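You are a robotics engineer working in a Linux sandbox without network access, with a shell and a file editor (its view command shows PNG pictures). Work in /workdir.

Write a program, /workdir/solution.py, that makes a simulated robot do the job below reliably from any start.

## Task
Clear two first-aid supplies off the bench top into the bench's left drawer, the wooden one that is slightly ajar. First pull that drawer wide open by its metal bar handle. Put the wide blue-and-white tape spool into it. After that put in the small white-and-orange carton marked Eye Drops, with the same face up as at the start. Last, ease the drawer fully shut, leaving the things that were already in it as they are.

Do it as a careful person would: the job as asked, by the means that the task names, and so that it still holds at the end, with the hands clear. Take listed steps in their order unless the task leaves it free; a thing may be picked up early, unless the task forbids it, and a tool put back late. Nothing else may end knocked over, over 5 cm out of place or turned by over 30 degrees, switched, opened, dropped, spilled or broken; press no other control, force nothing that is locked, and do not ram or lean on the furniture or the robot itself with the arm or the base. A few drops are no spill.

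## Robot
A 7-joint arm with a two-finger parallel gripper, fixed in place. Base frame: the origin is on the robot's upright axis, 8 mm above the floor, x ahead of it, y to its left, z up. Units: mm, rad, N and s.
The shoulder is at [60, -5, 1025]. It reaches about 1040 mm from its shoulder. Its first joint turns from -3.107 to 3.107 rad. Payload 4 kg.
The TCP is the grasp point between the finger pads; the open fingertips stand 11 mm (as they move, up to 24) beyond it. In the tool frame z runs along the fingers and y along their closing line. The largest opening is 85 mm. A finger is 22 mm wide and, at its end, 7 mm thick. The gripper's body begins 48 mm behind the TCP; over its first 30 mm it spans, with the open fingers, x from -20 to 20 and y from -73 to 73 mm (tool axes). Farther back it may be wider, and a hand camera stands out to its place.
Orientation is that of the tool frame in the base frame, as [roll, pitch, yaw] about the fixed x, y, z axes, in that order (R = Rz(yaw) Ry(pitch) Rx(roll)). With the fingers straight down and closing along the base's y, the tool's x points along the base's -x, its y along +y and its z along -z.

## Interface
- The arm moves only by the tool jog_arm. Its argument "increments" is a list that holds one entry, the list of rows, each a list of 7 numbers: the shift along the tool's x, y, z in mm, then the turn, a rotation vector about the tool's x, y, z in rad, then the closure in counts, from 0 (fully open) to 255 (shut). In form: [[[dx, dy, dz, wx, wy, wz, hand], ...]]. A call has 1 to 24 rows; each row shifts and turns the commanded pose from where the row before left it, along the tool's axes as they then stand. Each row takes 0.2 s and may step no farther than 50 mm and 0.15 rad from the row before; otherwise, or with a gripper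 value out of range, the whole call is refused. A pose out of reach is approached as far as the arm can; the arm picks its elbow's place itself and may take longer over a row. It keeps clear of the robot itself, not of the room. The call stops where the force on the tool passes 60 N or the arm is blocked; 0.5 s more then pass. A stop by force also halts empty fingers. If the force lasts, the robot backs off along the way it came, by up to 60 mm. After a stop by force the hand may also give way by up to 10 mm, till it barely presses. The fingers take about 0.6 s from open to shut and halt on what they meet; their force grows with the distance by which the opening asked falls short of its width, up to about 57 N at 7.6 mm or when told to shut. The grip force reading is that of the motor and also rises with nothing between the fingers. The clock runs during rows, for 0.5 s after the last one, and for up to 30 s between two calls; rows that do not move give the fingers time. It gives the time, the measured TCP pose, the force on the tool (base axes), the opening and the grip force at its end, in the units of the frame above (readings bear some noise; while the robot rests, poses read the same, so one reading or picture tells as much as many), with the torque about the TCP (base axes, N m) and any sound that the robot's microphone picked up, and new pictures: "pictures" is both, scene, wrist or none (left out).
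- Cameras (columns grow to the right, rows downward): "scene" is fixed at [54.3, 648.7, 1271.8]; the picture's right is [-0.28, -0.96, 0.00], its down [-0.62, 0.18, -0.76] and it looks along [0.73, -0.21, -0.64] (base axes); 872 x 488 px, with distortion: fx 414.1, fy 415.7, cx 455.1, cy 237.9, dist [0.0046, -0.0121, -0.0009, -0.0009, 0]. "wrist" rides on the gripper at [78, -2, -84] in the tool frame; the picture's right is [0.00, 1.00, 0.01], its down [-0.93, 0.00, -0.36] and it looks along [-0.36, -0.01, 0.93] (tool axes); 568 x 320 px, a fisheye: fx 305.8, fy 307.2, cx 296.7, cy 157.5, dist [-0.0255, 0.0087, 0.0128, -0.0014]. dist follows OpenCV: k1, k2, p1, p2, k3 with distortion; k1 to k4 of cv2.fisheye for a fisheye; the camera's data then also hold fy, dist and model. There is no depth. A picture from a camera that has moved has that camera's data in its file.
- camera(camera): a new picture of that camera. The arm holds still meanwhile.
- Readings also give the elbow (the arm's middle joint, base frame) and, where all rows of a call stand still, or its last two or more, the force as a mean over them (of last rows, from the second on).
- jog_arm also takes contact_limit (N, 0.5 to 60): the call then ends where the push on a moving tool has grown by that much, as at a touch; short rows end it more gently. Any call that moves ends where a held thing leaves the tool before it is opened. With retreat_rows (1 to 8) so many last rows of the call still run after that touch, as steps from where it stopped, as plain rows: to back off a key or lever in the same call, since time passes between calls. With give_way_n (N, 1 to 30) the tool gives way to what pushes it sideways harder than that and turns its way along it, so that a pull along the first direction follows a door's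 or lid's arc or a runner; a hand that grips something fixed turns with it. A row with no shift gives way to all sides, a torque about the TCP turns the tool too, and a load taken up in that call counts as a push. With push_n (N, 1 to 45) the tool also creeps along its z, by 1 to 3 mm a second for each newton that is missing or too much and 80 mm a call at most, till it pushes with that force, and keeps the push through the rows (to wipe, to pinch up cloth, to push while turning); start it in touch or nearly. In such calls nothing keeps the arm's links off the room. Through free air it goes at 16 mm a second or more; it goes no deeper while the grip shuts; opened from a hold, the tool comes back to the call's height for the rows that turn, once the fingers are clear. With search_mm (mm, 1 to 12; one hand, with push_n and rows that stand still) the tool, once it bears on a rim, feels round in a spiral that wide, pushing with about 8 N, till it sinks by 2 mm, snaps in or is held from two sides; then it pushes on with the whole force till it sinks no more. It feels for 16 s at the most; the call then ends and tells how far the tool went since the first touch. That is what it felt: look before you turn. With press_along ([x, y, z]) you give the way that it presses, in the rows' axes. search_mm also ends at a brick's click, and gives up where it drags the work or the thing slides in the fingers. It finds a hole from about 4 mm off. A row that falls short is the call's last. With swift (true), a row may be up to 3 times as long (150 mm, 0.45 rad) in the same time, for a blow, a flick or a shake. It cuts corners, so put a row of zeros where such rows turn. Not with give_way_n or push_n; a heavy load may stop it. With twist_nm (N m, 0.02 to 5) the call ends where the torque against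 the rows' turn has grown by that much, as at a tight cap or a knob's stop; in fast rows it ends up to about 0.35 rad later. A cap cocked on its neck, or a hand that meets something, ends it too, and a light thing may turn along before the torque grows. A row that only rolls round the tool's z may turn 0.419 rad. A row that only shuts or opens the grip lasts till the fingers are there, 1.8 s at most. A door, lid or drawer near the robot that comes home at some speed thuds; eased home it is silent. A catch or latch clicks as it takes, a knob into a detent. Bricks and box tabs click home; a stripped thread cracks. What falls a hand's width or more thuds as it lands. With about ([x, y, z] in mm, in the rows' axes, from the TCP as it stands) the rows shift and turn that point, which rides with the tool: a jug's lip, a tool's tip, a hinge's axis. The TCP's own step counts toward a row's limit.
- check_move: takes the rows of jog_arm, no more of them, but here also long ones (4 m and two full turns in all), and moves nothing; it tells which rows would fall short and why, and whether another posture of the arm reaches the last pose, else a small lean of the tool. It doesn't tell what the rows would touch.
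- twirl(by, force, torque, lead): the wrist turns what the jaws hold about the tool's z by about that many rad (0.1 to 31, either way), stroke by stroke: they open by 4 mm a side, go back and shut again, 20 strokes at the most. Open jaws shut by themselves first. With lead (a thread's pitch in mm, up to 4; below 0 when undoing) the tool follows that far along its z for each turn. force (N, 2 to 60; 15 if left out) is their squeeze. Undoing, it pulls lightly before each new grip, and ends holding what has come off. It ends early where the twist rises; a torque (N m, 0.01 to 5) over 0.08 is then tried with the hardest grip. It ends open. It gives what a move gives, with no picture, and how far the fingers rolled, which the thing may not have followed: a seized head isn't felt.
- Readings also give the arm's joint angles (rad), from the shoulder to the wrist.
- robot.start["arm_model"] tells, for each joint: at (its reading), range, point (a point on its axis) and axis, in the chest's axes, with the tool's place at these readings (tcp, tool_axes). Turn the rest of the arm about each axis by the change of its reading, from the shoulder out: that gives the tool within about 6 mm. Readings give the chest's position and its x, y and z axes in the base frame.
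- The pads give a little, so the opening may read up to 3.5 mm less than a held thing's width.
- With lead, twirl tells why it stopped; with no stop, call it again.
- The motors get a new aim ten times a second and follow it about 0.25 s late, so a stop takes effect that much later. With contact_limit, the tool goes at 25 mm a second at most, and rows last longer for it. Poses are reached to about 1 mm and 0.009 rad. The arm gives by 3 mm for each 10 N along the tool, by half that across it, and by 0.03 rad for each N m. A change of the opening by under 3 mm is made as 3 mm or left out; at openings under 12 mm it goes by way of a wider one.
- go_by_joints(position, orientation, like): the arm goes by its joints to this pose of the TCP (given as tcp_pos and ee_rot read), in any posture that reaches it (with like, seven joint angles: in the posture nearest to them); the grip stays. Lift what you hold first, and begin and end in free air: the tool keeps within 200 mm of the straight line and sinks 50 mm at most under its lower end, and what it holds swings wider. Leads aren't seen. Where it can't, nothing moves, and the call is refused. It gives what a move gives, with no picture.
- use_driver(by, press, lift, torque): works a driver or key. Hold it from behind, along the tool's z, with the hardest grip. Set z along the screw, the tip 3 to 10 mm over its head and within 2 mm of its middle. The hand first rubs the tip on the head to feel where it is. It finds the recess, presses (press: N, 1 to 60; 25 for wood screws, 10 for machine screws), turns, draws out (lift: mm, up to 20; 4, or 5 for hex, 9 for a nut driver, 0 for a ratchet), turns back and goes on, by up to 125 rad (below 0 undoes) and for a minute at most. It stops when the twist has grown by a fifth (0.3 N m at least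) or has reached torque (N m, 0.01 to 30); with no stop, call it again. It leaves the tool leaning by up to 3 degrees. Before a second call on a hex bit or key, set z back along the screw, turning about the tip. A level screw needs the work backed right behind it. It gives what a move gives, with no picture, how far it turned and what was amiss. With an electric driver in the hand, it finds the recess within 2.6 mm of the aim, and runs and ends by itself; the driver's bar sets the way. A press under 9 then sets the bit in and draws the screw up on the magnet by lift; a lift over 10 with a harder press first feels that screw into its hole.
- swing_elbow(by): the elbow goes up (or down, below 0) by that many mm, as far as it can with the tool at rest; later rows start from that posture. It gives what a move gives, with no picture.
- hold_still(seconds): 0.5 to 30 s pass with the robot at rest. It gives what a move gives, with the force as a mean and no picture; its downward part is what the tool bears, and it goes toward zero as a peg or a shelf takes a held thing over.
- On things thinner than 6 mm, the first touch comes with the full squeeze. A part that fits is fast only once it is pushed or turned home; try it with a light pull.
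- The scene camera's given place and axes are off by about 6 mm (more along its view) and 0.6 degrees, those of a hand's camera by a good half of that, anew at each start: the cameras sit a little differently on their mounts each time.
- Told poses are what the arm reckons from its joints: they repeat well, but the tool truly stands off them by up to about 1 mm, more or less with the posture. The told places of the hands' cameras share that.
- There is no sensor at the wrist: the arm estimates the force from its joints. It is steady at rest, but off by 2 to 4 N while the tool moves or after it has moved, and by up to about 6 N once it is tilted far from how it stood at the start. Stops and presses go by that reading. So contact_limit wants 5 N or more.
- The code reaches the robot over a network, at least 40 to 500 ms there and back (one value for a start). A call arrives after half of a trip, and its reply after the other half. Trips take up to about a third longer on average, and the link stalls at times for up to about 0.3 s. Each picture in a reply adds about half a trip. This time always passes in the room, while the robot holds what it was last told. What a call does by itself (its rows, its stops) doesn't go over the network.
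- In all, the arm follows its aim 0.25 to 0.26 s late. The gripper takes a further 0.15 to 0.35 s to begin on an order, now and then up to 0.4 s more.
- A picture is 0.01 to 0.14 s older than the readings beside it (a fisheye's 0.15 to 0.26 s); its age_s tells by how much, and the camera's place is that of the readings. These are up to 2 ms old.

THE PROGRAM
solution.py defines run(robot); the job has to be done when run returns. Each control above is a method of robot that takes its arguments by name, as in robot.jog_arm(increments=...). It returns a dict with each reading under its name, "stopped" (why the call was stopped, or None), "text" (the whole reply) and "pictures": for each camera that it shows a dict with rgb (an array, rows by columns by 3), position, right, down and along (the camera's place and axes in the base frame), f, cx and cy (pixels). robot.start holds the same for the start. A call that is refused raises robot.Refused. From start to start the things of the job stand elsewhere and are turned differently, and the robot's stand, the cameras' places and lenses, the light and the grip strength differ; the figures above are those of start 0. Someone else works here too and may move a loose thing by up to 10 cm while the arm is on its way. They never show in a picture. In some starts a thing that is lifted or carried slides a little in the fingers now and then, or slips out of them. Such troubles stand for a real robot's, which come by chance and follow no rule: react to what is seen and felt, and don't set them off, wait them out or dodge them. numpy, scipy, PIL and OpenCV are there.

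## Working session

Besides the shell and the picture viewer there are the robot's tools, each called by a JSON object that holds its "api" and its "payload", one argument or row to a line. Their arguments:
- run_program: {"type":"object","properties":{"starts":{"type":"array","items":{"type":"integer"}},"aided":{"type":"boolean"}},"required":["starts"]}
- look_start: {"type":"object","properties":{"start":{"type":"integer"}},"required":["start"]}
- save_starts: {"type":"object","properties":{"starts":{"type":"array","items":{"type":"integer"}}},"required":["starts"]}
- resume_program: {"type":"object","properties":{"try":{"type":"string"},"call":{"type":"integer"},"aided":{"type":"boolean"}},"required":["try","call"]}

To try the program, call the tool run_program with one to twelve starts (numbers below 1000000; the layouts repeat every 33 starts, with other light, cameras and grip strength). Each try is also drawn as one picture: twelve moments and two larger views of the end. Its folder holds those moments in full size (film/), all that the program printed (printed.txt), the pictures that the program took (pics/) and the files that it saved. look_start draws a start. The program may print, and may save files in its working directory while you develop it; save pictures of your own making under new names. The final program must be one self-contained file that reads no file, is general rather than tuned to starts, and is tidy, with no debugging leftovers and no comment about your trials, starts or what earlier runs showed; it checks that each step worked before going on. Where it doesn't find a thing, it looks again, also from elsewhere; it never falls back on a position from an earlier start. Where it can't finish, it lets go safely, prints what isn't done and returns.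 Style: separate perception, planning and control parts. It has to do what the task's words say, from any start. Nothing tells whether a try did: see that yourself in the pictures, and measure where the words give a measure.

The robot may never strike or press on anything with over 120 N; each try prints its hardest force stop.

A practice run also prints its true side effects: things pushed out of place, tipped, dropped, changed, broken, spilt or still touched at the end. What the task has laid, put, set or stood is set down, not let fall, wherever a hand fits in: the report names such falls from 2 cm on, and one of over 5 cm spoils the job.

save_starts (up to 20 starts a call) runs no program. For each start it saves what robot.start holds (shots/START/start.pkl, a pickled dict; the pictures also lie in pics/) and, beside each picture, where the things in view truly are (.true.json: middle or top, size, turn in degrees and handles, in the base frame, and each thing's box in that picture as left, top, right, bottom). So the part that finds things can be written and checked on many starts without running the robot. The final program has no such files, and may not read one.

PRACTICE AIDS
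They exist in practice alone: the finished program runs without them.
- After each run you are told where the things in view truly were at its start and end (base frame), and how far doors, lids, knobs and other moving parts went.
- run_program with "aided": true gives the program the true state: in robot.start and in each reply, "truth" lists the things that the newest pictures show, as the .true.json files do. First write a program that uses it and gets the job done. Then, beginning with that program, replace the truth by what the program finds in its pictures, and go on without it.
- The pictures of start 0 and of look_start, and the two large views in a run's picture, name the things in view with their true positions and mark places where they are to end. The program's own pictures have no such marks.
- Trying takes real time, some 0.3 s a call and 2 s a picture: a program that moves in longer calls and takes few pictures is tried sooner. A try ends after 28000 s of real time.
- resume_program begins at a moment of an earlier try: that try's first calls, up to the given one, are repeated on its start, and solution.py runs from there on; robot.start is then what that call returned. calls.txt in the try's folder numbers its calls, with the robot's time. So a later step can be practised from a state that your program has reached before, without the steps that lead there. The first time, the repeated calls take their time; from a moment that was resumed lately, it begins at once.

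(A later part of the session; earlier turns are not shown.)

```bash
cd /workdir/dev && cat p2_items.py; cat hooks.py fault.py
```

```text
# ---------------------------------------------------------------------------
# Perception: the spool and the carton
# ---------------------------------------------------------------------------

# Log colours against the stone bench top, on faces that look up.
WHITE, ORANGE = np.array([0.37, 0.41, 0.51]), np.array([0.2, -0.02, -0.07])
NAVY, BORE = np.array([-0.98, -0.65, 0.17]), np.array([-1.6, -1.5, -1.0])
STONE, WOOD = np.zeros(3), np.array([-0.06, -0.17, -0.3])
SHADE = 0.55              # upright faces are darker by this much
LIGHT_AND_TINTS = np.array([[0, 1, 0], [3, -3, 0], [0, -2, 2]], np.float32).T
RING = np.array([level(angle) for angle in np.arange(0, 360, 18) * DEG])


@dataclass
class Model:
    """What an item looks like. Its facets are (corners, normal, colour) and span -1 to 1."""
    name: str
    facets: list
    usual_size: np.ndarray
    stretches: np.ndarray     # the ways in which its size can differ
    rests: list               # the turns about x and y, in degrees, in which it can lie
    least_likeness: float


def spool_model():
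    """White tape between two navy flanges with a dark bore."""
    facets = [(np.array([a + half * UP, b + half * UP, b - half * UP, a - half * UP]), unit(a + b), colour)
              for half, colour in ((1.0, NAVY), (0.86, WHITE)) for a, b in zip(RING, np.roll(RING, 1, 0))]
    facets += [(radius * RING + end, end, colour)
               for radius, colour in ((1.0, NAVY), (0.48, BORE)) for end in (UP, -UP)]
    return Model("spool", facets, np.array([39.0, 39.0, 26.0]), np.array([[1, 1, 0], [0, 0, 1]]),
                 [(0, 0), (90, 0)], 0.7)


def carton_model():
    """A white box; its two printed faces have an orange band along the lower edge and an orange drop."""
    square = np.array([[1, 1, 1], [1, 1, -1], [1, -1, -1], [1, -1, 1]], float)
    facets = [(sign * np.roll(square, axis, 1), sign * np.eye(3)[axis], WHITE)
              for axis in range(3) for sign in (1, -1)]
    band = np.array([[1, -1, 1], [1, -0.33, 1], [-1, -0.33, 1], [-1, -1, 1]])
    drop = np.array([[-0.76, 0.7, 1], [-0.62, 0.05, 1], [-0.76, -0.2, 1], [-0.9, 0.05, 1]])
    for mark in (band, drop):
        facets += [(mark, UP, ORANGE), (mark[:, [0, 2, 1]] * [1, -1, 1], np.array([0, -1, 0]), ORANGE)]
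    return Model("carton", facets, np.array([54.0, 31.0, 29.0]), np.eye(3),
                 [(0, 0), (90, 0), (180, 0), (-90, 0), (0, 90), (0, -90)], 0.55)


@dataclass
class Item:
    """An item at rest: the middle of its underside, its own axes and its size along them."""
    model: Model
    foot: np.ndarray
    axes: np.ndarray
    size: np.ndarray
    top: np.ndarray           # the face that belongs up, in its own axes

    @property
    def height(self):
        return float(np.abs(self.axes[2]) @ self.size)

    @property
    def upright(self):
        return self.axes[2] @ self.top > 0.5

    def place(self, corners):
        """The model's points in the base frame."""
        return (corners * self.size / 2) @ self.axes.T + self.foot + self.height / 2 * UP

    def outline(self, margin=0.0):
        """The corners of its plan view, from its foot."""
        corners = np.concatenate([facet[0] for facet in self.model.facets]) * (self.size / 2 + margin)
        plan = cv2.convexHull((corners @ self.axes[:2].T).astype(np.float32))[:, 0]
        return np.column_stack([plan, np.zeros(len(plan))])

    def covers(self, other):
        """Whether the other item takes up nearly the same place."""
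        mine, theirs = (((item.foot + item.outline()) @ RING.T).max(0) for item in (self, other))
        return np.abs(mine - theirs).max() < 8.0


def level_patch(centre, reach, step=1.0):
    """A horizontal square grid of points: columns run along x, rows along y."""
    y, x = np.mgrid[-reach:reach + step / 2:step, -reach:reach + step / 2:step]
    return np.stack([x, y, np.zeros_like(x)], -1) + centre


def relative_colours(view, points):
    """Log colours at a grid of points against their median, which cancels light and colour cast."""
    colours, shown = view.rectify(points)
    if shown.sum() < 50:
        return np.zeros_like(colours), shown
    return (colours - np.median(colours[shown], axis=0)) * shown[..., None], shown


def climb(score, steps):
    """Pattern search from zero for the parameters that maximise a score."""
    best = np.zeros(len(steps))
    moves = [sign * move for move in np.diag(steps) if move.any() for sign in (1, -1)]
    for scale in (2.0, 1.0, 0.5, 0.2):
        for _ in range(25):
            better = max([best] + [best + scale * move for move in moves], key=score)
            if better is best:
                break
            best = better
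    return best


def ring_mean(image, inner, outer):
    """The mean of an image over a ring round each pixel."""
    radius = np.hypot(*np.mgrid[-outer:outer + 1, -outer:outer + 1])
    ring = ((radius >= inner) & (radius <= outer)).astype(np.float32)
    return cv2.filter2D(image.astype(np.float32), -1, ring / ring.sum())


def best_spots(scores, points, least):
    """Up to three separate points with a score of at least `least`, best first."""
    spots = []
    while len(spots) < 3 and scores.max() >= least:
        spots.append(points[np.unravel_index(np.argmax(scores), scores.shape)])
        scores = scores * (np.linalg.norm(points - spots[-1], axis=-1) > 40)
    return spots


def spot_items(model, views, points, step):
    """Places on a level grid that look like the item from above, best first."""
    def around(image, inner, outer):
        return ring_mean(image, inner / step, int(round(outer / step)))

    upright, toppled, seen = np.zeros((3,) + points.shape[:2])
    for view in views:
        colours, shown = relative_colours(view, points)
        red, green, blue = np.moveaxis(colours, -1, 0)
        coloured = (np.abs(red - green) > 0.12) | (np.abs(red - blue) > 0.18)
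        if model.name == "spool":
            navy = (blue - green > 0.35) & (blue - red > 0.45) & (green < -0.25)
            score = around(navy, 11, 16) - 1.5 * around(blue - red > 0.3, 32, 44)
        else:
            orange = (red - green > 0.17) & (red - blue > 0.22) & (red > -0.3)
            score = np.minimum(4 * around(orange, 0, 16), 1.0) - 2.0 * around(coloured, 40, 56)
            score += 0.2 * around(orange, 0, 26)
        upright = np.maximum(upright, score * shown)
        white = (green > 0.2) & (np.abs(red - green) < 0.12)
        toppled += shown * (around(white, 0, 10) + 0.3 * around(white, 0, 30) - 2 * around(white, 40, 56))
        seen += shown
    return best_spots(np.maximum(upright, 0.6 * toppled / np.maximum(seen, 1)), points, 0.35)


class Sighting:
    """What some views show on a level patch round a spot, to hold painted items against."""

    def __init__(self, views, centre, reach, step, backdrop):
        self.centre, self.reach, self.step, self.backdrop = centre, reach, step, backdrop
        self.eyes, self.images, self.shown = [], [], []
        for view in views:
            colours, shown = relative_colours(view, level_patch(centre, reach, step))
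            self.eyes.append(view.position)
            self.images.append(colours.astype(np.float32) @ LIGHT_AND_TINTS)
            self.shown.append(shown[..., None])

    def paint(self, item, reach):
        """The item as each view would show it on the patch's middle part."""
        count = int(round(2 * reach / self.step)) + 1
        images = [np.zeros((count, count, 3), np.float32) for _ in self.eyes]
        for corners, normal, colour in item.model.facets:
            corners, normal = item.place(corners), item.axes @ normal
            colour = (colour - SHADE * (1 - normal[2]) - self.backdrop) @ LIGHT_AND_TINTS
            for eye, image in zip(self.eyes, images):
                if normal @ (eye - corners[0]) > 0:
                    flat = eye + (corners - eye) * (self.centre[2] - eye[2]) / (corners[:, 2:] - eye[2])
                    cells = (flat - self.centre + reach)[:, :2] / self.step
                    cv2.fillConvexPoly(image, np.round(16 * cells).astype(np.int32), colour.tolist(), shift=4)
        return images

    def match(self, item):
        """How much of what is seen the item accounts for."""
        painted = self.paint(item, self.reach)
        common = sum(np.vdot(a, b) for a, b in zip(painted, self.images))
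        return common / np.sqrt(sum(np.vdot(a * shown, a) for a, shown in zip(painted, self.shown)) + 1e-6)

    def likeness(self, item):
        """From -1 to 1, how well the item with a bare rim round it agrees with what is seen."""
        rim = disc(int(3 / self.step))
        near = [cv2.dilate(image.any(-1).astype(np.uint8), rim) > 0 for image in self.paint(item, self.reach)]
        return self.match(item) / np.sqrt(sum(np.sum(a[b] ** 2) for a, b in zip(self.images, near)) + 1e-6)

    def slide(self, item, within):
        """The best match of an item that is shifted about the patch's middle, and the shifted item."""
        painted = self.paint(item, self.reach - within)
        common = sum(cv2.matchTemplate(a, b, cv2.TM_CCORR) for a, b in zip(self.images, painted))
        _, best, _, cell = cv2.minMaxLoc(common)
        shift = at_height(np.array(cell) * self.step - within, 0)
        return best / np.linalg.norm(painted), replace(item, foot=item.foot + shift)


def refine_item(item, views, backdrop, resize=False, lift=False):
    """Adjusts an item's place and turn, and if asked its size or level; returns it and its likeness."""
    sighting = Sighting(views, item.foot + item.height * UP, 72, 0.6, backdrop)
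    stretches = item.model.stretches

    def adjusted(x):
        return replace(item, foot=item.foot + x[:3], axes=spin(x[3]) @ item.axes,
                       size=item.size + x[4:] @ stretches)

    steps = [1, 1, 1.5 * lift, 2 * DEG] + [1.5 * resize] * len(stretches)
    best = adjusted(climb(lambda x: sighting.match(adjusted(x)), steps))
    return best, sighting.likeness(best)


def fit_item(model, views, near, known=None, in_drawer=False):
    """The item that lies close to `near` on any face, or None; `known` is how it was first seen."""
    size = known.size if known else model.usual_size
    backdrop, within = (WOOD, 12) if in_drawer else (STONE, 24)
    coarse, fine = (Sighting(views, near + 25 * UP, 78, step, backdrop) for step in (1.5, 0.6))
    starts = []
    for rest in Rotation.from_euler("xy", model.rests, degrees=True).as_matrix():
        items = [Item(model, near, spin(turn) @ rest, size, known.top if known else rest[2])
                 for turn in np.arange(0, 360, 10) * DEG]
        starts.append(max((coarse.slide(item, within) for item in items), key=itemgetter(0)))
    enough = 0.8 * max(match for match, _ in starts)
    fits = [refine_item(item, views, backdrop, resize=not in_drawer, lift=in_drawer)
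            for match, item in starts if match > enough]
    fits = [item for item, likeness in fits
            if likeness > model.least_likeness and np.abs(np.log(np.abs(item.size) / size)).max() < 0.36]
    # Where two faces look nearly alike, the one that usually lies up is given the benefit.
    return max(fits, key=lambda item: fine.match(item) * (1.03 if item.axes[2, 2] > 0.5 else 1), default=None)


# ---------------------------------------------------------------------------
# Perception: free room on the bench top and in the drawer
# ---------------------------------------------------------------------------

def agreeing_height(views, points, heights):
    """The height at which a level grid of points looks most alike from all views, and how alike."""
    def detail(view, z):
        colours, shown = view.rectify(points * [1, 1, 0] + z * UP)
        light = colours[..., 1] * shown
        fine, coarse = (blur(light, sigma) / (blur(shown, sigma) + 1e-4) for sigma in (1.0, 3.0))
        return np.tanh((fine - coarse) / 0.04), blur(shown, 3.0) > 0.9

    def agreement(z):
        details = [detail(view, z) for view in views]
        pairs = [(a[seen & too], b[seen & too]) for (a, seen), (b, too) in combinations(details, 2)]
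        return sum(2 * a @ b for a, b in pairs) / (sum(a @ a + b @ b for a, b in pairs) + 1e-6)

    scores = [agreement(z) for z in heights]
    return float(heights[np.argmax(scores)]), float(max(scores))


def foreign_pixels(view, points):
    """Marks what differs from the surface that most of these points lie on."""
    pixels = view.project(points).reshape(-1, 2)
    pixels = pixels[view.shows(pixels)]
    if len(pixels) < 200:
        return np.ones_like(view.hidden)
    colours = blur(view.log, 1.0)
    tint = colours[..., :2] - colours[..., 1:]
    tint -= np.median(sample(tint, pixels), axis=0)
    foreign = (np.abs(tint.sum(-1)) > 0.2) | (np.abs(tint[..., 0] - 0.6 * tint[..., 1]) > 0.13)
    light = colours.mean(-1)
    foreign |= cv2.morphologyEx(light, cv2.MORPH_BLACKHAT, disc(3)) > 0.2
    plain = ~foreign & (view.hidden == 0)
    foreign |= light - blur(light * plain, 14) / (blur(plain, 14) + 1e-4) > 0.3
    foreign = cv2.morphologyEx(foreign.astype(np.uint8), cv2.MORPH_OPEN, disc(1))
    return cv2.morphologyEx(foreign, cv2.MORPH_CLOSE, disc(6))


@dataclass
class Area:
    """A level rectangle in the bench's frame."""
    front: float
    back: float
    right: float
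    left: float
    floor: float


class Surface:
    """A map of what lies on a level surface; rows run along the bench's depth, columns to its left."""

    CELL = 2.0

    def __init__(self, views, bench, area):
        self.views, self.bench, self.area = views, bench, area
        self.sunken = area.floor < bench.top
        self.depth, self.side = np.mgrid[area.front:area.back:self.CELL, area.right:area.left:self.CELL]
        self.points = bench.point(self.depth, self.side, area.floor - bench.top)
        masks = [foreign_pixels(view, self.points).astype(np.float32) for view in views]
        self.taken = np.zeros(self.depth.shape, np.uint8)
        for height in (0.0, 12.0, 24.0):
            empty = np.zeros(self.depth.shape, bool)
            for view, mask in zip(views, masks):
                pixels = view.project(self.points + height * UP)
                empty |= view.shows(pixels) & (sample(mask, pixels) < 0.3)
            self.taken |= ~empty
        self.taken = cv2.morphologyEx(self.taken, cv2.MORPH_OPEN, disc(1))

    def cells(self, offsets):
        """Base-frame offsets as (column, row) steps."""
        return np.stack([offsets @ self.bench.left, offsets @ self.bench.inward], -1) / self.CELL

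    def cell_of(self, points):
        return self.cells(points - self.points[0, 0])

    def cover(self, item, margin):
        """The cells under an item."""
        corners = self.cell_of(item.foot + item.outline(margin))
        return cv2.fillConvexPoly(np.zeros_like(self.taken), np.round(corners).astype(np.int32), 1)

    def rule_out(self, item, margin):
        """Marks an item's place as one to keep away from."""
        self.taken |= self.cover(item, margin)

    def room(self, without=None, besides=None):
        """Each cell's distance to the nearest thing, below zero inside one."""
        taken = self.taken.copy()
        if without:
            taken &= 1 - self.cover(without, 7.0)
            taken = cv2.morphologyEx(taken, cv2.MORPH_OPEN, disc(1))
        if besides:
            taken |= self.cover(besides, 12.0)
        taken[[0, -1]], taken[:, [0, -1]] = 1, 1
        distance = ndimage.distance_transform_edt(1 - taken) - ndimage.distance_transform_edt(taken)
        return (self.CELL * distance).astype(np.float32)

    def newcomers(self, earlier):
        """Places where the views differ from earlier ones from the same viewpoints, most changed first."""
        changed, seen = np.zeros((2,) + self.depth.shape)
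        for views in zip(earlier.views, self.views):
            (old, was_shown), (new, shown) = (relative_colours(view, self.points + 22 * UP) for view in views)
            changed += was_shown & shown & (np.linalg.norm(blur(new - old, 1.0) @ LIGHT_AND_TINTS, axis=-1) > 0.4)
            seen += was_shown & shown
        changed /= np.maximum(seen, 1)
        scores = ring_mean(changed, 0, 7) + ring_mean(changed * (1 - earlier.taken), 0, 13)
        return best_spots(scores, self.points, 0.7)


def measure_drawer(views, bench, bar):
    """The inside of the open drawer whose handle is at `bar`; its walls are of pale wood."""
    front, back, middle = bench.depth(bar) + 66, -18.0, bench.side(bar)
    sink = bench.top - bar[2]
    depth, side = np.mgrid[front + 30:back - 50:2.0, -420:420.1:2.0]
    wood, seen = np.zeros(side.shape[1]), np.zeros(side.shape[1])
    for view in views:
        colours, shown = view.rectify(bench.point(depth, middle + side, -0.53 * sink))
        warmth = blur(colours[..., 0] - colours[..., 2], 1.0)
        inside = shown & (np.abs(side) < 230)
        if inside.sum() > 200:
            weight = shown * np.exp(-np.abs(bench.side(view.position) - middle - side) / 50)
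            wood += (weight * (warmth > np.percentile(warmth[inside], 65) - 0.2)).sum(0)
            seen += weight.sum(0)
    wood, seen = wood + wood[::-1], seen + seen[::-1]
    beyond = (side[0] > 200) & (wood <= 0.25 * seen)
    half = (side[0][beyond].min() if beyond.any() else 200.0) - 14
    depth, side = np.mgrid[front + 10:back - 30:2.0, -half + 20:half - 20:2.0]
    points = bench.point(depth, middle + side, -1.5 * sink)
    bare = [view.without(cv2.dilate(foreign_pixels(view, points), disc(3))) for view in views]
    floor, likeness = agreeing_height(bare, points, bench.top - np.arange(1.25 * sink, 1.8 * sink, 1.5))
    if likeness < 0.4:
        raise Failure("the drawer's floor was not made out")
    return Area(front, back, middle - half, middle + half, floor)



# ---- development hooks ----
import pickle, atexit
np.set_printoptions(suppress=True,precision=1,linewidth=200)
_LOG=[]; _TXT=open('trace.txt','w'); _TAG=['']
def note(*a): print(*a,file=_TXT,flush=True)
class _Spy:
    def __init__(s,r): s._r=r; s.start=r.start; s.Refused=r.Refused; s.last=r.start
    def __getattr__(s,n):
        f=getattr(s._r,n)
        def g(**kw):
            try: out=f(**kw)
            except Exception as e: note('   !!',n,e); raise
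            if n=='camera':
                _LOG.append(dict(tag=_TAG[0],cam=kw['camera'],pic=out['pictures'][kw['camera']],truth=out.get('truth'),st={k:v for k,v in s.last.items() if k not in('pictures','truth')}))
                note('   pic',len(_LOG)-1,_TAG[0],kw['camera'])
            elif 'tcp_pos' in out:
                s.last=out
                note('   ',n[:3],len(kw['increments'][0]) if 'increments' in kw else '',{k:round(v,1) for k,v in kw.items() if isinstance(v,(int,float))} or '','t',out['time_s'],out['tcp_pos'],'F',out['ft_force'],'w',out['grip_width'],out['grip_force'],'q',np.array(out['joint angles']),(out['stopped'] or '').replace('the force on the tool changed by as much as was asked','TOUCH').split(';')[0][:150],[l for l in out['text'].split('\n') if 'sound' in l or 'heard' in l or 'short' in l] or '')
            return out
        return g
def _traced(owner,name,tag=False):
    f=owner[name] if isinstance(owner,dict) else getattr(owner,name)
    def g(*a,**k):
        if tag: old=_TAG[0]; _TAG[0]=name; note('>>',name)
        try: out=f(*a,**k)
        except Failure as e: note('<< FAIL',name,e); raise
        finally:
            if tag: _TAG[0]=old
        note('<<',name,' '.join(repr(out).replace('np.float64','').split())[:400]); return out
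    owner.__setitem__(name,g) if isinstance(owner,dict) else setattr(owner,name,g)
for _n in ('fit_bench','left_end','meeting_point','plan_bar_hold','camera_shift','fit_item','plan_grasp','plan_place','spot_items','measure_drawer'):
    if _n in globals(): _traced(globals(),_n)
for _n,_f in list(vars(Job).items()):
    if callable(_f) and not _n.startswith('_') and _n not in('look','reach','holding','bar_pose','rise','travel','close_ups','check_hold','over_top','bring_over','resistance'): _traced(Job,_n,True)
Item.__repr__=lambda s:'%s foot%s up%s yaw%.0f size%s top%s'%(s.model.name,s.foot,np.round(s.axes[2]).astype(int),bearing(s.axes[:,0])/DEG,s.size,np.round(s.top).astype(int))
_refine=refine_item
def refine_item(*a,**k):
    o=_refine(*a,**k); note('   refine',o[0],'like %.2f'%o[1]); return o
_traced(Surface,'newcomers')
_init=Job.__init__; _J=[]
def _i(s,r): _init(s,r); _J.append(s)
Job.__init__=_i
_open=Job.open_drawer
def _o(s): _open(s); s.opened=s.pulled
Job.open_drawer=_o
for _n in('push_home','sight_drawer'):
    def _w(s,*a,_f=getattr(Job,_n)):
        _f(s,*a); note('SHUT',s.pulled-s.bench.depth(s.bar)-10)
    setattr(Job,_n,_w)
_carry=Job.carry
def _c(self,*a,**k):
    try: _carry(self,*a,**k)
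    finally:
        old=_TAG[0]; _TAG[0]='held'; self.arm.view(); _TAG[0]=old
        for t in _LOG[-1]['truth'] or []:
            if t['name'] in('tape spool','eye drop carton'):
                d=self.arm.axes.T@(t['centre']-self.arm.position)
                if np.linalg.norm(d)<60: note('HELD',t['name'],d,'tilt',t['tilt'],t['size'])
Job.carry=_c
_run=run
def run(robot):
    try: _run(_Spy(robot))
    finally:
        pickle.dump(_LOG,open('log.pkl','wb')); j=_J[0]; B=j.bench
        if B: pickle.dump(dict(pulled=getattr(j,'opened',j.pulled),bench=(B.yaw,B.offset,B.top),bar=j.bar,shift=j.arm.camera_shift),open('state.pkl','wb'))

# ---- development: fault injection ----
_DROPPED=set(); _ARMED=[0]; _RNG=[]
_bo=Job.bring_over
def _b(s,release):
    if not _RNG: _RNG.append(np.random.default_rng(int(abs(s.arm.robot.start['tcp_pos'][0])*1000+s.bench.top*1e4)))
    n=release.item.model.name
    if n not in _DROPPED and release.item.foot[2]<s.bench.top:
        _DROPPED.add(n); _ARMED[0]=2 if _RNG[0].random()<0.8 else 1
    _bo(s,release)
Job.bring_over=_b
_jog=Arm.jog
def _j(s,rows,**k):
    if _ARMED[0] and len(rows)>2:
        _ARMED[0]-=1
        if not _ARMED[0]:
            i=int(_RNG[0].integers(0,len(rows)-1)); note('INJECT',i,len(rows))
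            rows=[r[:6]+[r[6]-30*(j>=i)] for j,r in enumerate(rows)]
    return _jog(s,rows,**k)
Arm.jog=_j
```

```bash
cd /workdir && ls | head -30; ls -d runs/042* tries/042* 2>/dev/null; f=$(ls -d */042_start53)/trace.txt; n=$(grep -n "FAIL set_down" $f | head -1 | cut -d: -f1); sed -n "$((n-32)),$((n+8))p" $f | cut -c1-260
```

```text
__pycache__
dev
pics
runs
shots
solution.py
start0
runs/042_start45
runs/042_start46
runs/042_start50
runs/042_start52
runs/042_start53
runs/042_start54
runs/042_start55
runs/042_start56
    jog 1  t 137.6 [747.6, -162.1, 651.7] F [-0.9, 0.4, -1.2] w 42.5 0.2 q [-0.1  1.4  0.4  0.5 -0.4  1.2 -0.4]  
    jog 1  t 139.0 [747.6, -162.1, 651.6] F [-1.0, 0.4, -1.3] w 37.2 0.1 q [-0.1  1.4  0.4  0.5 -0.4  1.2 -0.4]  
    jog 1  t 140.2 [747.6, -162.0, 651.6] F [-0.9, 0.4, -1.2] w 41.3 0.0 q [-0.1  1.4  0.4  0.5 -0.4  1.2 -0.4]  
    jog 1  t 141.2 [747.6, -162.1, 651.6] F [-1.0, 0.3, -1.2] w 37.2 0.0 q [-0.1  1.4  0.4  0.5 -0.4  1.2 -0.4]  
    jog 1  t 142.2 [747.6, -162.0, 651.6] F [-0.8, 0.4, -1.2] w 41.3 0.1 q [-0.1  1.4  0.4  0.5 -0.4  1.2 -0.4]  
    jog 1  t 143.4 [747.6, -162.1, 651.6] F [-0.9, 0.4, -1.2] w 36.5 0.0 q [-0.1  1.4  0.4  0.5 -0.4  1.2 -0.4]  
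    jog 1  t 144.6 [747.6, -162.0, 651.6] F [-0.9, 0.5, -1.3] w 40.3 0.1 q [-0.1  1.4  0.4  0.5 -0.4  1.2 -0.4]  
    jog 1  t 145.8 [747.6, -162.1, 651.6] F [-0.9, 0.5, -1.2] w 35.3 0.1 q [-0.1  1.4  0.4  0.5 -0.4  1.2 -0.4]  
    jog 1  t 146.8 [747.6, -162.1, 651.6] F [-0.9, 0.5, -1.3] w 39.1 0.1 q [-0.1  1.4  0.4  0.5 -0.4  1.2 -0.4]  
    jog 1  t 148.0 [747.6, -162.1, 651.6] F [-0.9, 0.3, -1.3] w 35.3 0.1 q [-0.1  1.4  0.4  0.5 -0.4  1.2 -0.4]  
    jog 1  t 149.2 [747.6, -162.0, 651.6] F [-1.0, 0.4, -1.2] w 39.1 0.1 q [-0.1  1.4  0.4  0.5 -0.4  1.2 -0.4]  
    jog 1  t 150.4 [747.6, -162.0, 651.6] F [-1.0, 0.4, -1.3] w 35.3 1.9 q [-0.1  1.4  0.4  0.6 -0.4  1.2 -0.4]  
    jog 1  t 151.4 [747.6, -162.1, 651.6] F [-0.9, 0.4, -1.3] w 39.1 0.1 q [-0.1  1.4  0.4  0.5 -0.4  1.2 -0.4]  
    jog 1  t 152.4 [747.6, -162.1, 651.6] F [-0.9, 0.4, -1.3] w 35.3 18.9 q [-0.1  1.4  0.4  0.5 -0.4  1.2 -0.4]  
<< close_on None
<< take None
>> carry
    jog 4  t 153.9 [749.2, -161.6, 701.2] F [-0.9, 0.7, -0.5] w 35.3 19.6 q [-0.1  1.4  0.4  0.6 -0.4  1.3 -0.4]  
<< carry None
   pic 24 held wrist
HELD tape spool [-1.2  0.3 17.2] tilt 0 [36.0, 36.0, 22.0]
>> set_down
    jog 14  t 157.7 [655.6, -231.4, 701.6] F [-1.4, -0.7, -0.8] w 35.3 18.9 q [-0.3  1.1  0.1  1.1 -0.1  0.9  1.3]  
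>> carry
<< carry None
   pic 25 held wrist
HELD tape spool [-0.9 -0.2 17.6] tilt 1 [36.0, 36.0, 22.0]
INJECT 3 6
    jog 6  t 159.6 [499.1, -247.0, 700.9] F [-0.4, 0.0, -0.6] w 41.5 0.0 q [-0.5  0.9  0.   1.7 -0.1  0.6  1.4]  ['heard: thud']
>> carry
<< FAIL carry the item slipped out of the fingers
   pic 26 held wrist
<< FAIL set_down the item slipped out of the fingers
<< FAIL move_item the item slipped out of the fingers
>> let_go
<< let_go None
>> withdraw
    jog 1  t 160.8 [499.2, -247.3, 700.7] F [-0.3, -0.1, -0.7] w 49.7 0.0 q [-0.5  0.9  0.   1.6 -0.1  0.6  1.4]  
    jog 4  t 162.1 [499.7, -246.8, 745.6] F [-1.3, 0.3, -1.1] w 49.7 0.0 q [-0.5  0.8  0.1  1.6 -0.1  0.7  1.4]  
    jog 1  t 163.6 [500.2, -247.0, 746.0] F [-1.0, 0.2, -0.8] w 85.2 0.0 q [-0.5  0.8  0.1  1.6 -0.1  0.7  1.4]  
<< withdraw None
```

```bash
cd /workdir && for s in 55 50; do f=$(ls -d */042_start$s)/trace.txt; n=$(grep -n "FAIL set_down" $f | head -1 | cut -d: -f1); echo == $s; sed -n "1,${n}p" $f | grep "plan_grasp\|plan_place" | tail -2 | cut -c1-300;  sed -n "$((n-22)),$((n+6))p" $f | cut -c1-260; done
```

```text
== 55
<< plan_place (Grasp(item=carton foot[525.4 179.6 556.4] up[0 0 1] yaw31 size[59.4 34.1 31.9] top[0 0 1], heading=(0.5409202746889754), lean=0.0, tipping=False), 22.29675947985949)
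<< plan_place (Grasp(item=spool foot[594.7 257.2 556.4] up[0 0 1] yaw33 size[39.5 39.5 28.2] top[0 0 1], heading=(0.5409202746889754), lean=(0.0), tipping=False), 26.0)
    jog 1  t 243.3 [745.2, 107.6, 738.1] F [-3.1, -0.4, 0.0] w 43.2 0.1 q [ 0.2  1.2  0.2  0.7 -0.2  1.2  0.1]  
    jog 1  t 244.4 [745.2, 107.6, 738.1] F [-3.1, -0.3, 0.1] w 39.3 1.6 q [ 0.2  1.2  0.2  0.7 -0.2  1.2  0.1]  
    jog 1  t 245.7 [745.2, 107.6, 738.1] F [-3.0, -0.5, 0.0] w 43.9 0.1 q [ 0.2  1.2  0.2  0.7 -0.2  1.2  0.1]  
    jog 1  t 246.8 [745.2, 107.6, 738.1] F [-3.1, -0.4, -0.1] w 39.3 17.3 q [ 0.2  1.2  0.2  0.7 -0.2  1.2  0.1]  
<< close_on None
<< take None
>> carry
    jog 4  t 248.3 [743.8, 108.2, 789.0] F [-0.7, -0.1, -0.1] w 39.3 17.2 q [ 0.2  1.2  0.3  0.7 -0.2  1.3  0.1]  
<< carry None
   pic 34 held wrist
HELD tape spool [-0.9  0.1 13. ] tilt 0 [39.0, 39.0, 27.0]
>> set_down
    jog 4  t 250.2 [677.7, 175.2, 787.6] F [-1.2, -1.7, -0.2] w 39.3 17.3 q [ 0.4  1.   0.2  1.  -0.2  1.1  0.4]  
>> carry
<< carry None
   pic 35 held wrist
HELD tape spool [-1.2  0.6 13.6] tilt 0 [39.0, 39.0, 27.0]
INJECT 0 4
    jog 4  t 252.0 [594.5, 256.2, 789.0] F [-2.1, -1.3, 0.0] w 45.2 0.1 q [ 0.5  0.9  0.2  1.3 -0.2  1.   0.2]  ['heard: thud']
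>> carry
<< FAIL carry the item slipped out of the fingers
   pic 36 held wrist
<< FAIL set_down the item slipped out of the fingers
<< FAIL move_item the item slipped out of the fingers
>> let_go
<< let_go None
>> withdraw
    jog 1  t 253.4 [594.6, 255.9, 787.3] F [-2.8, -0.3, -0.8] w 53.1 0.1 q [ 0.5  0.9  0.2  1.3 -0.2  1.   0.2]  
    jog 4  t 254.9 [595.3, 256.1, 832.9] F [-1.6, -0.4, -1.1] w 53.1 0.0 q [ 0.5  0.9  0.2  1.2 -0.2  1.1  0.2]  
== 50
<< plan_place (Grasp(item=carton foot[513. 146.2 567.7] up[0 0 1] yaw61 size[59.4 34.1 31.9] top[0 0 1], heading=(1.0708830690002404), lean=0.0, tipping=False), 14.0)
<< plan_place (Grasp(item=spool foot[671.6 318.3 567.7] up[0 0 1] yaw108 size[37.2 37.2 27.5] top[0 0 1], heading=(0.5472842934019414), lean=(0.3490658503988659), tipping=False), 14.560219764709473)
    jog 1  t 143.3 [828.6, -208.7, 754.8] F [1.1, 0.2, 0.2] w 41.1 0.2 q [-0.2  1.2  0.3  0.7 -0.4  0.8  0.1]  
    jog 1  t 144.5 [828.6, -208.8, 754.9] F [1.2, 0.2, 0.1] w 36.6 2.3 q [-0.2  1.2  0.3  0.7 -0.4  0.8  0.1]  
    jog 1  t 145.6 [828.6, -208.8, 754.9] F [1.2, 0.2, 0.2] w 40.3 0.1 q [-0.2  1.2  0.3  0.7 -0.4  0.8  0.1]  
    jog 1  t 147.0 [828.5, -208.2, 754.9] F [1.2, 1.1, -0.2] w 36.6 23.1 q [-0.2  1.2  0.3  0.7 -0.4  0.9  0.1]  
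<< close_on None
<< take None
>> carry
    jog 4  t 148.3 [827.9, -207.6, 806.0] F [0.4, -0.3, -0.3] w 36.6 22.6 q [-0.2  1.2  0.3  0.7 -0.3  0.9  0.1]  
<< carry None
   pic 24 held wrist
HELD tape spool [-2.1  0.5 15.2] tilt 0 [37.0, 37.0, 26.0]
>> set_down
    jog 12  t 151.5 [685.8, 109.8, 806.3] F [-0.2, -0.6, -0.9] w 36.6 23.3 q [ 0.1  0.8 -0.   1.5 -0.2  0.5  0.6]  
>> carry
<< carry None
   pic 25 held wrist
HELD tape spool [-2.4 -0.8 15.4] tilt 0 [37.0, 37.0, 26.0]
INJECT 4 7
    jog 7  t 153.6 [667.4, 316.6, 805.8] F [0.4, -0.3, -0.4] w 42.9 0.0 q [ 0.5  0.9  0.1  1.3 -0.2  0.6  0.3]  
>> carry
<< FAIL carry the item slipped out of the fingers
   pic 26 held wrist
<< FAIL set_down the item slipped out of the fingers
<< FAIL move_item the item slipped out of the fingers
>> let_go
<< let_go None
>> withdraw
    jog 1  t 154.9 [667.2, 317.1, 805.7] F [-0.4, 0.3, -0.8] w 50.7 0.0 q [ 0.5  0.9  0.1  1.3 -0.2  0.6  0.3]  
    jog 4  t 156.3 [666.6, 316.6, 851.6] F [0.7, 0.1, -0.7] w 50.7 0.1 q [ 0.5  0.8  0.1  1.3 -0.2  0.7  0.2]  
```

```bash
cd /workdir && for s in 53 55 50; do f=runs/042_start$s/trace.txt; n=$(grep -n "FAIL set_down the hand was held" $f | head -1 | cut -d: -f1); echo == $s; sed -n "1,${n}p" $f | grep "plan_grasp\|plan_place" | tail -2 | cut -c1-300;  sed -n "$((n-14)),$((n+4))p" $f | cut -c1-300; done
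```

```text
== 53
<< plan_grasp Grasp(item=spool foot[ 481.6 -227.4 487.3] up[0 0 1] yaw10 size[36.3 36.3 22.2] top[0 0 1], heading=1.0761739064780314, lean=(0.0), tipping=False)
<< plan_place (Grasp(item=spool foot[ 616.9 -415.3 622.6] up[0 0 1] yaw-93 size[36.3 36.3 22.2] top[0 0 1], heading=(-0.7170099565411875), lean=(0.0), tipping=False), 72.2772445678711)
    jog 1  t 225.9 [554.4, -317.4, 701.5] F [-1.1, -0.3, -0.6] w 35.3 18.3 q [-0.6  1.1 -0.1  1.3 -3.1 -0.8 -3.1]  
    jog 3  t 226.7 [554.5, -319.2, 701.7] F [-1.2, -0.6, -0.3] w 35.3 18.2 q [-0.6  1.1 -0.1  1.3 -3.1 -0.8 -3.1]  ['out of reach, approached as far as the arm can: row 1 (row 1: joint 5, 7 at its end (1 is at the shoulder); short by 6.0 mm and 0.087 rad)']
    jog 1  t 227.5 [554.4, -319.0, 701.3] F [-1.1, -0.6, -0.3] w 35.3 18.7 q [-0.6  1.1 -0.1  1.3 -3.1 -0.8 -3.1]  
    jog 3  t 228.3 [554.0, -320.8, 701.4] F [-0.8, -0.8, -1.0] w 35.3 18.0 q [-0.6  1.1 -0.1  1.3 -3.1 -0.8 -3.1]  ['out of reach, approached as far as the arm can: row 1 (row 1: joint 5, 7 at its end (1 is at the shoulder); short by 5.0 mm and 0.087 rad)']
    jog 1  t 229.1 [554.2, -320.7, 701.7] F [-0.7, -0.8, -0.9] w 35.3 18.1 q [-0.6  1.1 -0.1  1.3 -3.1 -0.8 -3.1]  
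    jog 1  t 229.9 [554.4, -320.3, 711.9] F [-0.5, -0.3, -0.7] w 34.8 17.4 q [-0.6  1.  -0.1  1.3 -3.1 -0.8 -3.1]  
    jog 2  t 230.9 [553.6, -320.3, 752.6] F [0.3, -1.0, -1.7] w 34.8 16.6 q [-0.6  1.  -0.1  1.3 -3.1 -0.9 -3.1]  
   !! go_by_joints it found no way there; nothing moved
    jog 3  t 231.8 [554.9, -323.2, 753.5] F [-0.4, -1.6, -1.2] w 34.8 17.5 q [-0.6  1.  -0.1  1.3 -3.1 -0.9 -3. ]  ['out of reach, approached as far as the arm can: row 1 (row 1: joint 5, 7 at its end (1 is at the shoulder); short by 5.0 mm and 0.087 rad)']
    jog 1  t 232.6 [554.5, -322.1, 753.2] F [-0.6, -1.9, -1.4] w 34.8 16.9 q [-0.6  1.  -0.1  1.3 -3.1 -0.9 -3.1]  
    jog 3  t 233.4 [554.7, -323.5, 753.3] F [-0.9, -1.7, -1.4] w 34.8 17.3 q [-0.6  1.  -0.1  1.3 -3.1 -0.9 -3. ]  ['out of reach, approached as far as the arm can: row 1 (row 1: joint 5, 7 at its end (1 is at the shoulder); short by 5.0 mm and 0.087 rad)']
    jog 1  t 234.2 [554.8, -323.4, 753.3] F [-0.9, -1.5, -1.4] w 34.8 17.3 q [-0.6  1.  -0.1  1.3 -3.1 -0.9 -3. ]  
    jog 3  t 235.0 [554.3, -325.5, 753.2] F [-0.9, -0.7, -1.6] w 34.8 17.1 q [-0.6  1.  -0.1  1.3 -3.1 -0.9 -3.1]  ['out of reach, approached as far as the arm can: row 1 (row 1: joint 5, 7 at its end (1 is at the shoulder); short by 5.0 mm and 0.087 rad)']
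    jog 1  t 235.8 [554.4, -325.4, 753.3] F [-0.8, -0.7, -1.4] w 34.8 16.9 q [-0.6  1.  -0.1  1.3 -3.1 -0.9 -3.1]  
<< FAIL set_down the hand was held up on its way
<< FAIL move_item the hand was held up on its way
>> let_go
    jog 24 {'contact_limit': 8} t 241.2 [554.7, -325.7, 681.0] F [-0.1, -0.1, -1.0] w 34.8 16.8 q [-0.6  1.1 -0.1  1.3 -3.1 -0.8 -3.1]  
    jog 24 {'contact_limit': 8} t 244.2 [555.2, -326.3, 654.1] F [0.8, 0.1, -0.7] w 34.8 17.4 q [-0.6  1.1 -0.1  1.3 -3.1 -0.7 -3.1] stopped in row 12: TOUCH 
== 55
<< plan_grasp Grasp(item=spool foot[637.9 219.3 554.9] up[0 0 1] yaw63 size[39.5 39.5 27.5] top[0 0 1], heading=1.9335248011788242, lean=(-0.20943951023931956), tipping=False)
<< plan_place (Grasp(item=spool foot[754.2 -2.5 710.1] up[0 0 1] yaw-152 size[39.5 39.5 27.5] top[0 0 1], heading=(4.467911091676217), lean=(-0.20943951023931956), tipping=False), 69.85699462890625)
    jog 1  t 425.8 [645.7, 190.4, 790.2] F [-3.0, 0.5, -0.7] w 39.3 17.5 q [ 0.3  1.2 -0.1  0.8 -3.1 -1.4 -3.1]  
    jog 19  t 426.7 [646.0, 189.3, 790.2] F [-1.6, 0.7, 0.4] w 39.3 17.5 q [ 0.3  1.2 -0.1  0.8 -3.1 -1.4 -3.1]  ['out of reach, approached as far as the arm can: row 1 (row 1: joint 5, 7 at its end (1 is at the shoulder); short by 1.0 mm and 0.122 rad)']
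    jog 1  t 427.6 [646.0, 189.3, 790.1] F [-1.6, 0.7, 0.2] w 39.3 17.6 q [ 0.3  1.2 -0.1  0.8 -3.1 -1.4 -3.1]  
    jog 19  t 428.5 [646.9, 188.6, 789.8] F [-2.2, 0.1, 0.1] w 39.3 17.6 q [ 0.3  1.2 -0.1  0.7 -3.1 -1.5 -3.1]  ['out of reach, approached as far as the arm can: row 1 (row 1: joint 5, 7 at its end (1 is at the shoulder); short by 1.0 mm and 0.122 rad)']
    jog 1  t 429.5 [647.0, 188.8, 790.1] F [-2.3, 0.2, 0.2] w 39.3 17.2 q [ 0.3  1.2 -0.1  0.7 -3.1 -1.5 -3.1]  
    jog 1  t 430.4 [646.4, 188.0, 800.0] F [-1.7, 0.2, -1.2] w 39.3 17.0 q [ 0.3  1.1 -0.1  0.7 -3.1 -1.5 -3.1]  
    jog 2  t 431.5 [646.9, 188.3, 839.7] F [-1.1, -0.9, -0.4] w 39.3 16.9 q [ 0.3  1.1 -0.1  0.7 -3.1 -1.6 -3.1]  
   !! go_by_joints it found no way there; nothing moved
    jog 19  t 432.6 [648.0, 187.0, 839.5] F [-0.7, 0.0, 0.5] w 39.3 17.4 q [ 0.3  1.1 -0.1  0.7 -3.1 -1.6 -3.1]  ['out of reach, approached as far as the arm can: row 1 (row 1: joint 5, 7 at its end (1 is at the shoulder); short by 1.0 mm and 0.105 rad)']
    jog 1  t 433.5 [647.9, 187.2, 839.7] F [-0.8, 0.0, 0.7] w 39.3 17.1 q [ 0.3  1.1 -0.1  0.7 -3.1 -1.6 -3.1]  
    jog 19  t 434.4 [648.0, 185.7, 839.7] F [-1.4, 0.0, 0.4] w 39.3 17.7 q [ 0.3  1.1 -0.1  0.7 -3.1 -1.6 -3.1]  ['out of reach, approached as far as the arm can: row 1 (row 1: joint 5, 7 at its end (1 is at the shoulder); short by 1.0 mm and 0.122 rad)']
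    jog 1  t 435.3 [647.9, 186.0, 839.8] F [-1.4, 0.0, 0.3] w 39.3 16.8 q [ 0.3  1.1 -0.1  0.7 -3.1 -1.6 -3.1]  
    jog 19  t 436.2 [647.9, 186.0, 839.7] F [-1.5, 0.0, 0.5] w 39.3 17.3 q [ 0.3  1.1 -0.1  0.7 -3.1 -1.6 -3.1]  ['out of reach, approached as far as the arm can: row 1 (row 1: joint 5, 7 at its end (1 is at the shoulder); short by 1.0 mm and 0.122 rad)']
    jog 1  t 437.2 [647.9, 186.0, 839.7] F [-1.5, 0.0, 0.4] w 39.3 17.3 q [ 0.3  1.1 -0.1  0.7 -3.1 -1.6 -3.1]  
<< FAIL set_down the hand was held up on its way
<< FAIL move_item the hand was held up on its way
>> let_go
    jog 24 {'contact_limit': 8} t 442.7 [647.8, 184.9, 768.2] F [-2.6, 1.4, 0.7] w 39.3 17.0 q [ 0.3  1.2 -0.1  0.8 -3.  -1.4 -3.1]  
    jog 24 {'contact_limit': 8} t 446.0 [648.3, 184.6, 739.4] F [-2.5, -0.4, -0.5] w 39.6 17.6 q [ 0.3  1.2 -0.1  0.8 -3.  -1.4 -3.1] stopped in row 13: TOUCH 
== 50
<< plan_grasp Grasp(item=spool foot[740.3 1.5 724.7] up[0 1 0] yaw-13 size[38. 38. 26.] top[0 0 1], heading=-1.804670446562137, lean=-0.5235987755982988, tipping=True)
<< plan_place (Grasp(item=spool foot[ 690.7 -285.8 724.7] up[0 0 1] yaw136 size[38. 38. 26.] top[0 0 1], heading=(0.8090836812010908), lean=1.0471975511965976, tipping=True), 50.15974426269531)
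    jog 1  t 393.4 [706.4, -154.9, 806.0] F [-0.3, -1.4, -0.2] w 35.5 26.8 q [-0.6  1.1 -0.4  1.1  3.1 -0.9  3.1]  
    jog 13  t 394.2 [706.9, -155.6, 807.3] F [-0.8, -1.2, -0.9] w 35.5 26.2 q [-0.6  1.1 -0.4  1.1  3.1 -0.9  3.1]  ['out of reach, approached as far as the arm can: row 1 (row 1: joint 5, 7 at its end (1 is at the shoulder); short by 11.0 mm and 0.105 rad)']
    jog 1  t 395.0 [706.9, -155.5, 807.2] F [-0.8, -1.3, -0.7] w 35.5 26.6 q [-0.6  1.1 -0.4  1.1  3.1 -0.9  3.1]  
    jog 15  t 395.8 [706.9, -155.4, 807.4] F [-1.5, -1.8, -1.2] w 35.5 26.6 q [-0.6  1.1 -0.4  1.1  3.1 -0.9  3.1]  ['out of reach, approached as far as the arm can: row 1 (row 1: joint 5, 7 at its end (1 is at the shoulder); short by 10.0 mm and 0.105 rad)']
    jog 1  t 396.6 [706.9, -155.4, 807.2] F [-1.5, -1.7, -1.3] w 35.5 26.8 q [-0.6  1.1 -0.4  1.1  3.1 -0.9  3.1]  
    jog 1  t 397.3 [707.0, -155.4, 814.9] F [-1.5, -1.4, -0.5] w 35.5 27.0 q [-0.6  1.  -0.4  1.1  3.1 -0.9  3.1]  
    jog 1  t 398.1 [706.5, -155.9, 854.9] F [-0.8, 0.8, -1.0] w 35.5 26.8 q [-0.6  1.  -0.4  1.1  3.  -1.   3. ]  
   !! go_by_joints it found no way there; nothing moved
    jog 13  t 399.0 [706.9, -158.2, 855.2] F [-1.4, 1.5, -0.5] w 35.5 26.6 q [-0.6  1.  -0.4  1.1  3.  -1.   3.1]  ['out of reach, approached as far as the arm can: row 1 (row 1: joint 5, 7 at its end (1 is at the shoulder); short by 9.0 mm and 0.087 rad)']
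    jog 1  t 399.8 [707.0, -158.3, 855.3] F [-1.4, 1.5, -0.4] w 35.5 27.1 q [-0.6  1.  -0.4  1.1  3.  -1.   3.1]  
    jog 13  t 400.6 [707.0, -158.3, 855.2] F [-1.3, 1.5, -0.6] w 35.5 26.3 q [-0.6  1.  -0.4  1.1  3.  -1.   3.1]  ['out of reach, approached as far as the arm can: row 1 (row 1: joint 5, 7 at its end (1 is at the shoulder); short by 11.0 mm and 0.105 rad)']
    jog 1  t 401.4 [707.0, -158.3, 855.2] F [-1.4, 1.4, -0.4] w 35.5 26.9 q [-0.6  1.  -0.4  1.1  3.  -1.   3.1]  
    jog 13  t 402.1 [707.0, -158.3, 855.2] F [-1.2, 1.4, -0.5] w 35.5 27.2 q [-0.6  1.  -0.4  1.1  3.  -1.   3.1]  ['out of reach, approached as far as the arm can: row 1 (row 1: joint 5, 7 at its end (1 is at the shoulder); short by 11.0 mm and 0.105 rad)']
    jog 1  t 402.9 [707.0, -158.3, 855.3] F [-1.5, 1.4, -0.5] w 35.5 26.6 q [-0.6  1.  -0.4  1.1  3.  -1.   3.1]  
<< FAIL set_down the hand was held up on its way
<< FAIL move_item the hand was held up on its way
>> let_go
    jog 24 {'contact_limit': 8} t 406.1 [707.7, -156.5, 820.1] F [-0.8, 0.1, 1.0] w 35.5 26.8 q [-0.6  1.  -0.4  1.1  3.  -0.9  3.1]  ['out of reach, approached as far as the arm can: row 13 (row 13: joint 5, 7 at its end (1 is at the shoulder); short by 5.0 mm and 0.017 rad)']
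    jog 24 {'contact_limit': 8} t 408.9 [708.7, -156.0, 800.3] F [-0.9, -1.1, 0.7] w 35.5 27.1 q [-0.6  1.  -0.4  1.1  3.  -0.9  3.1] stopped in row 11: TOUCH 
```

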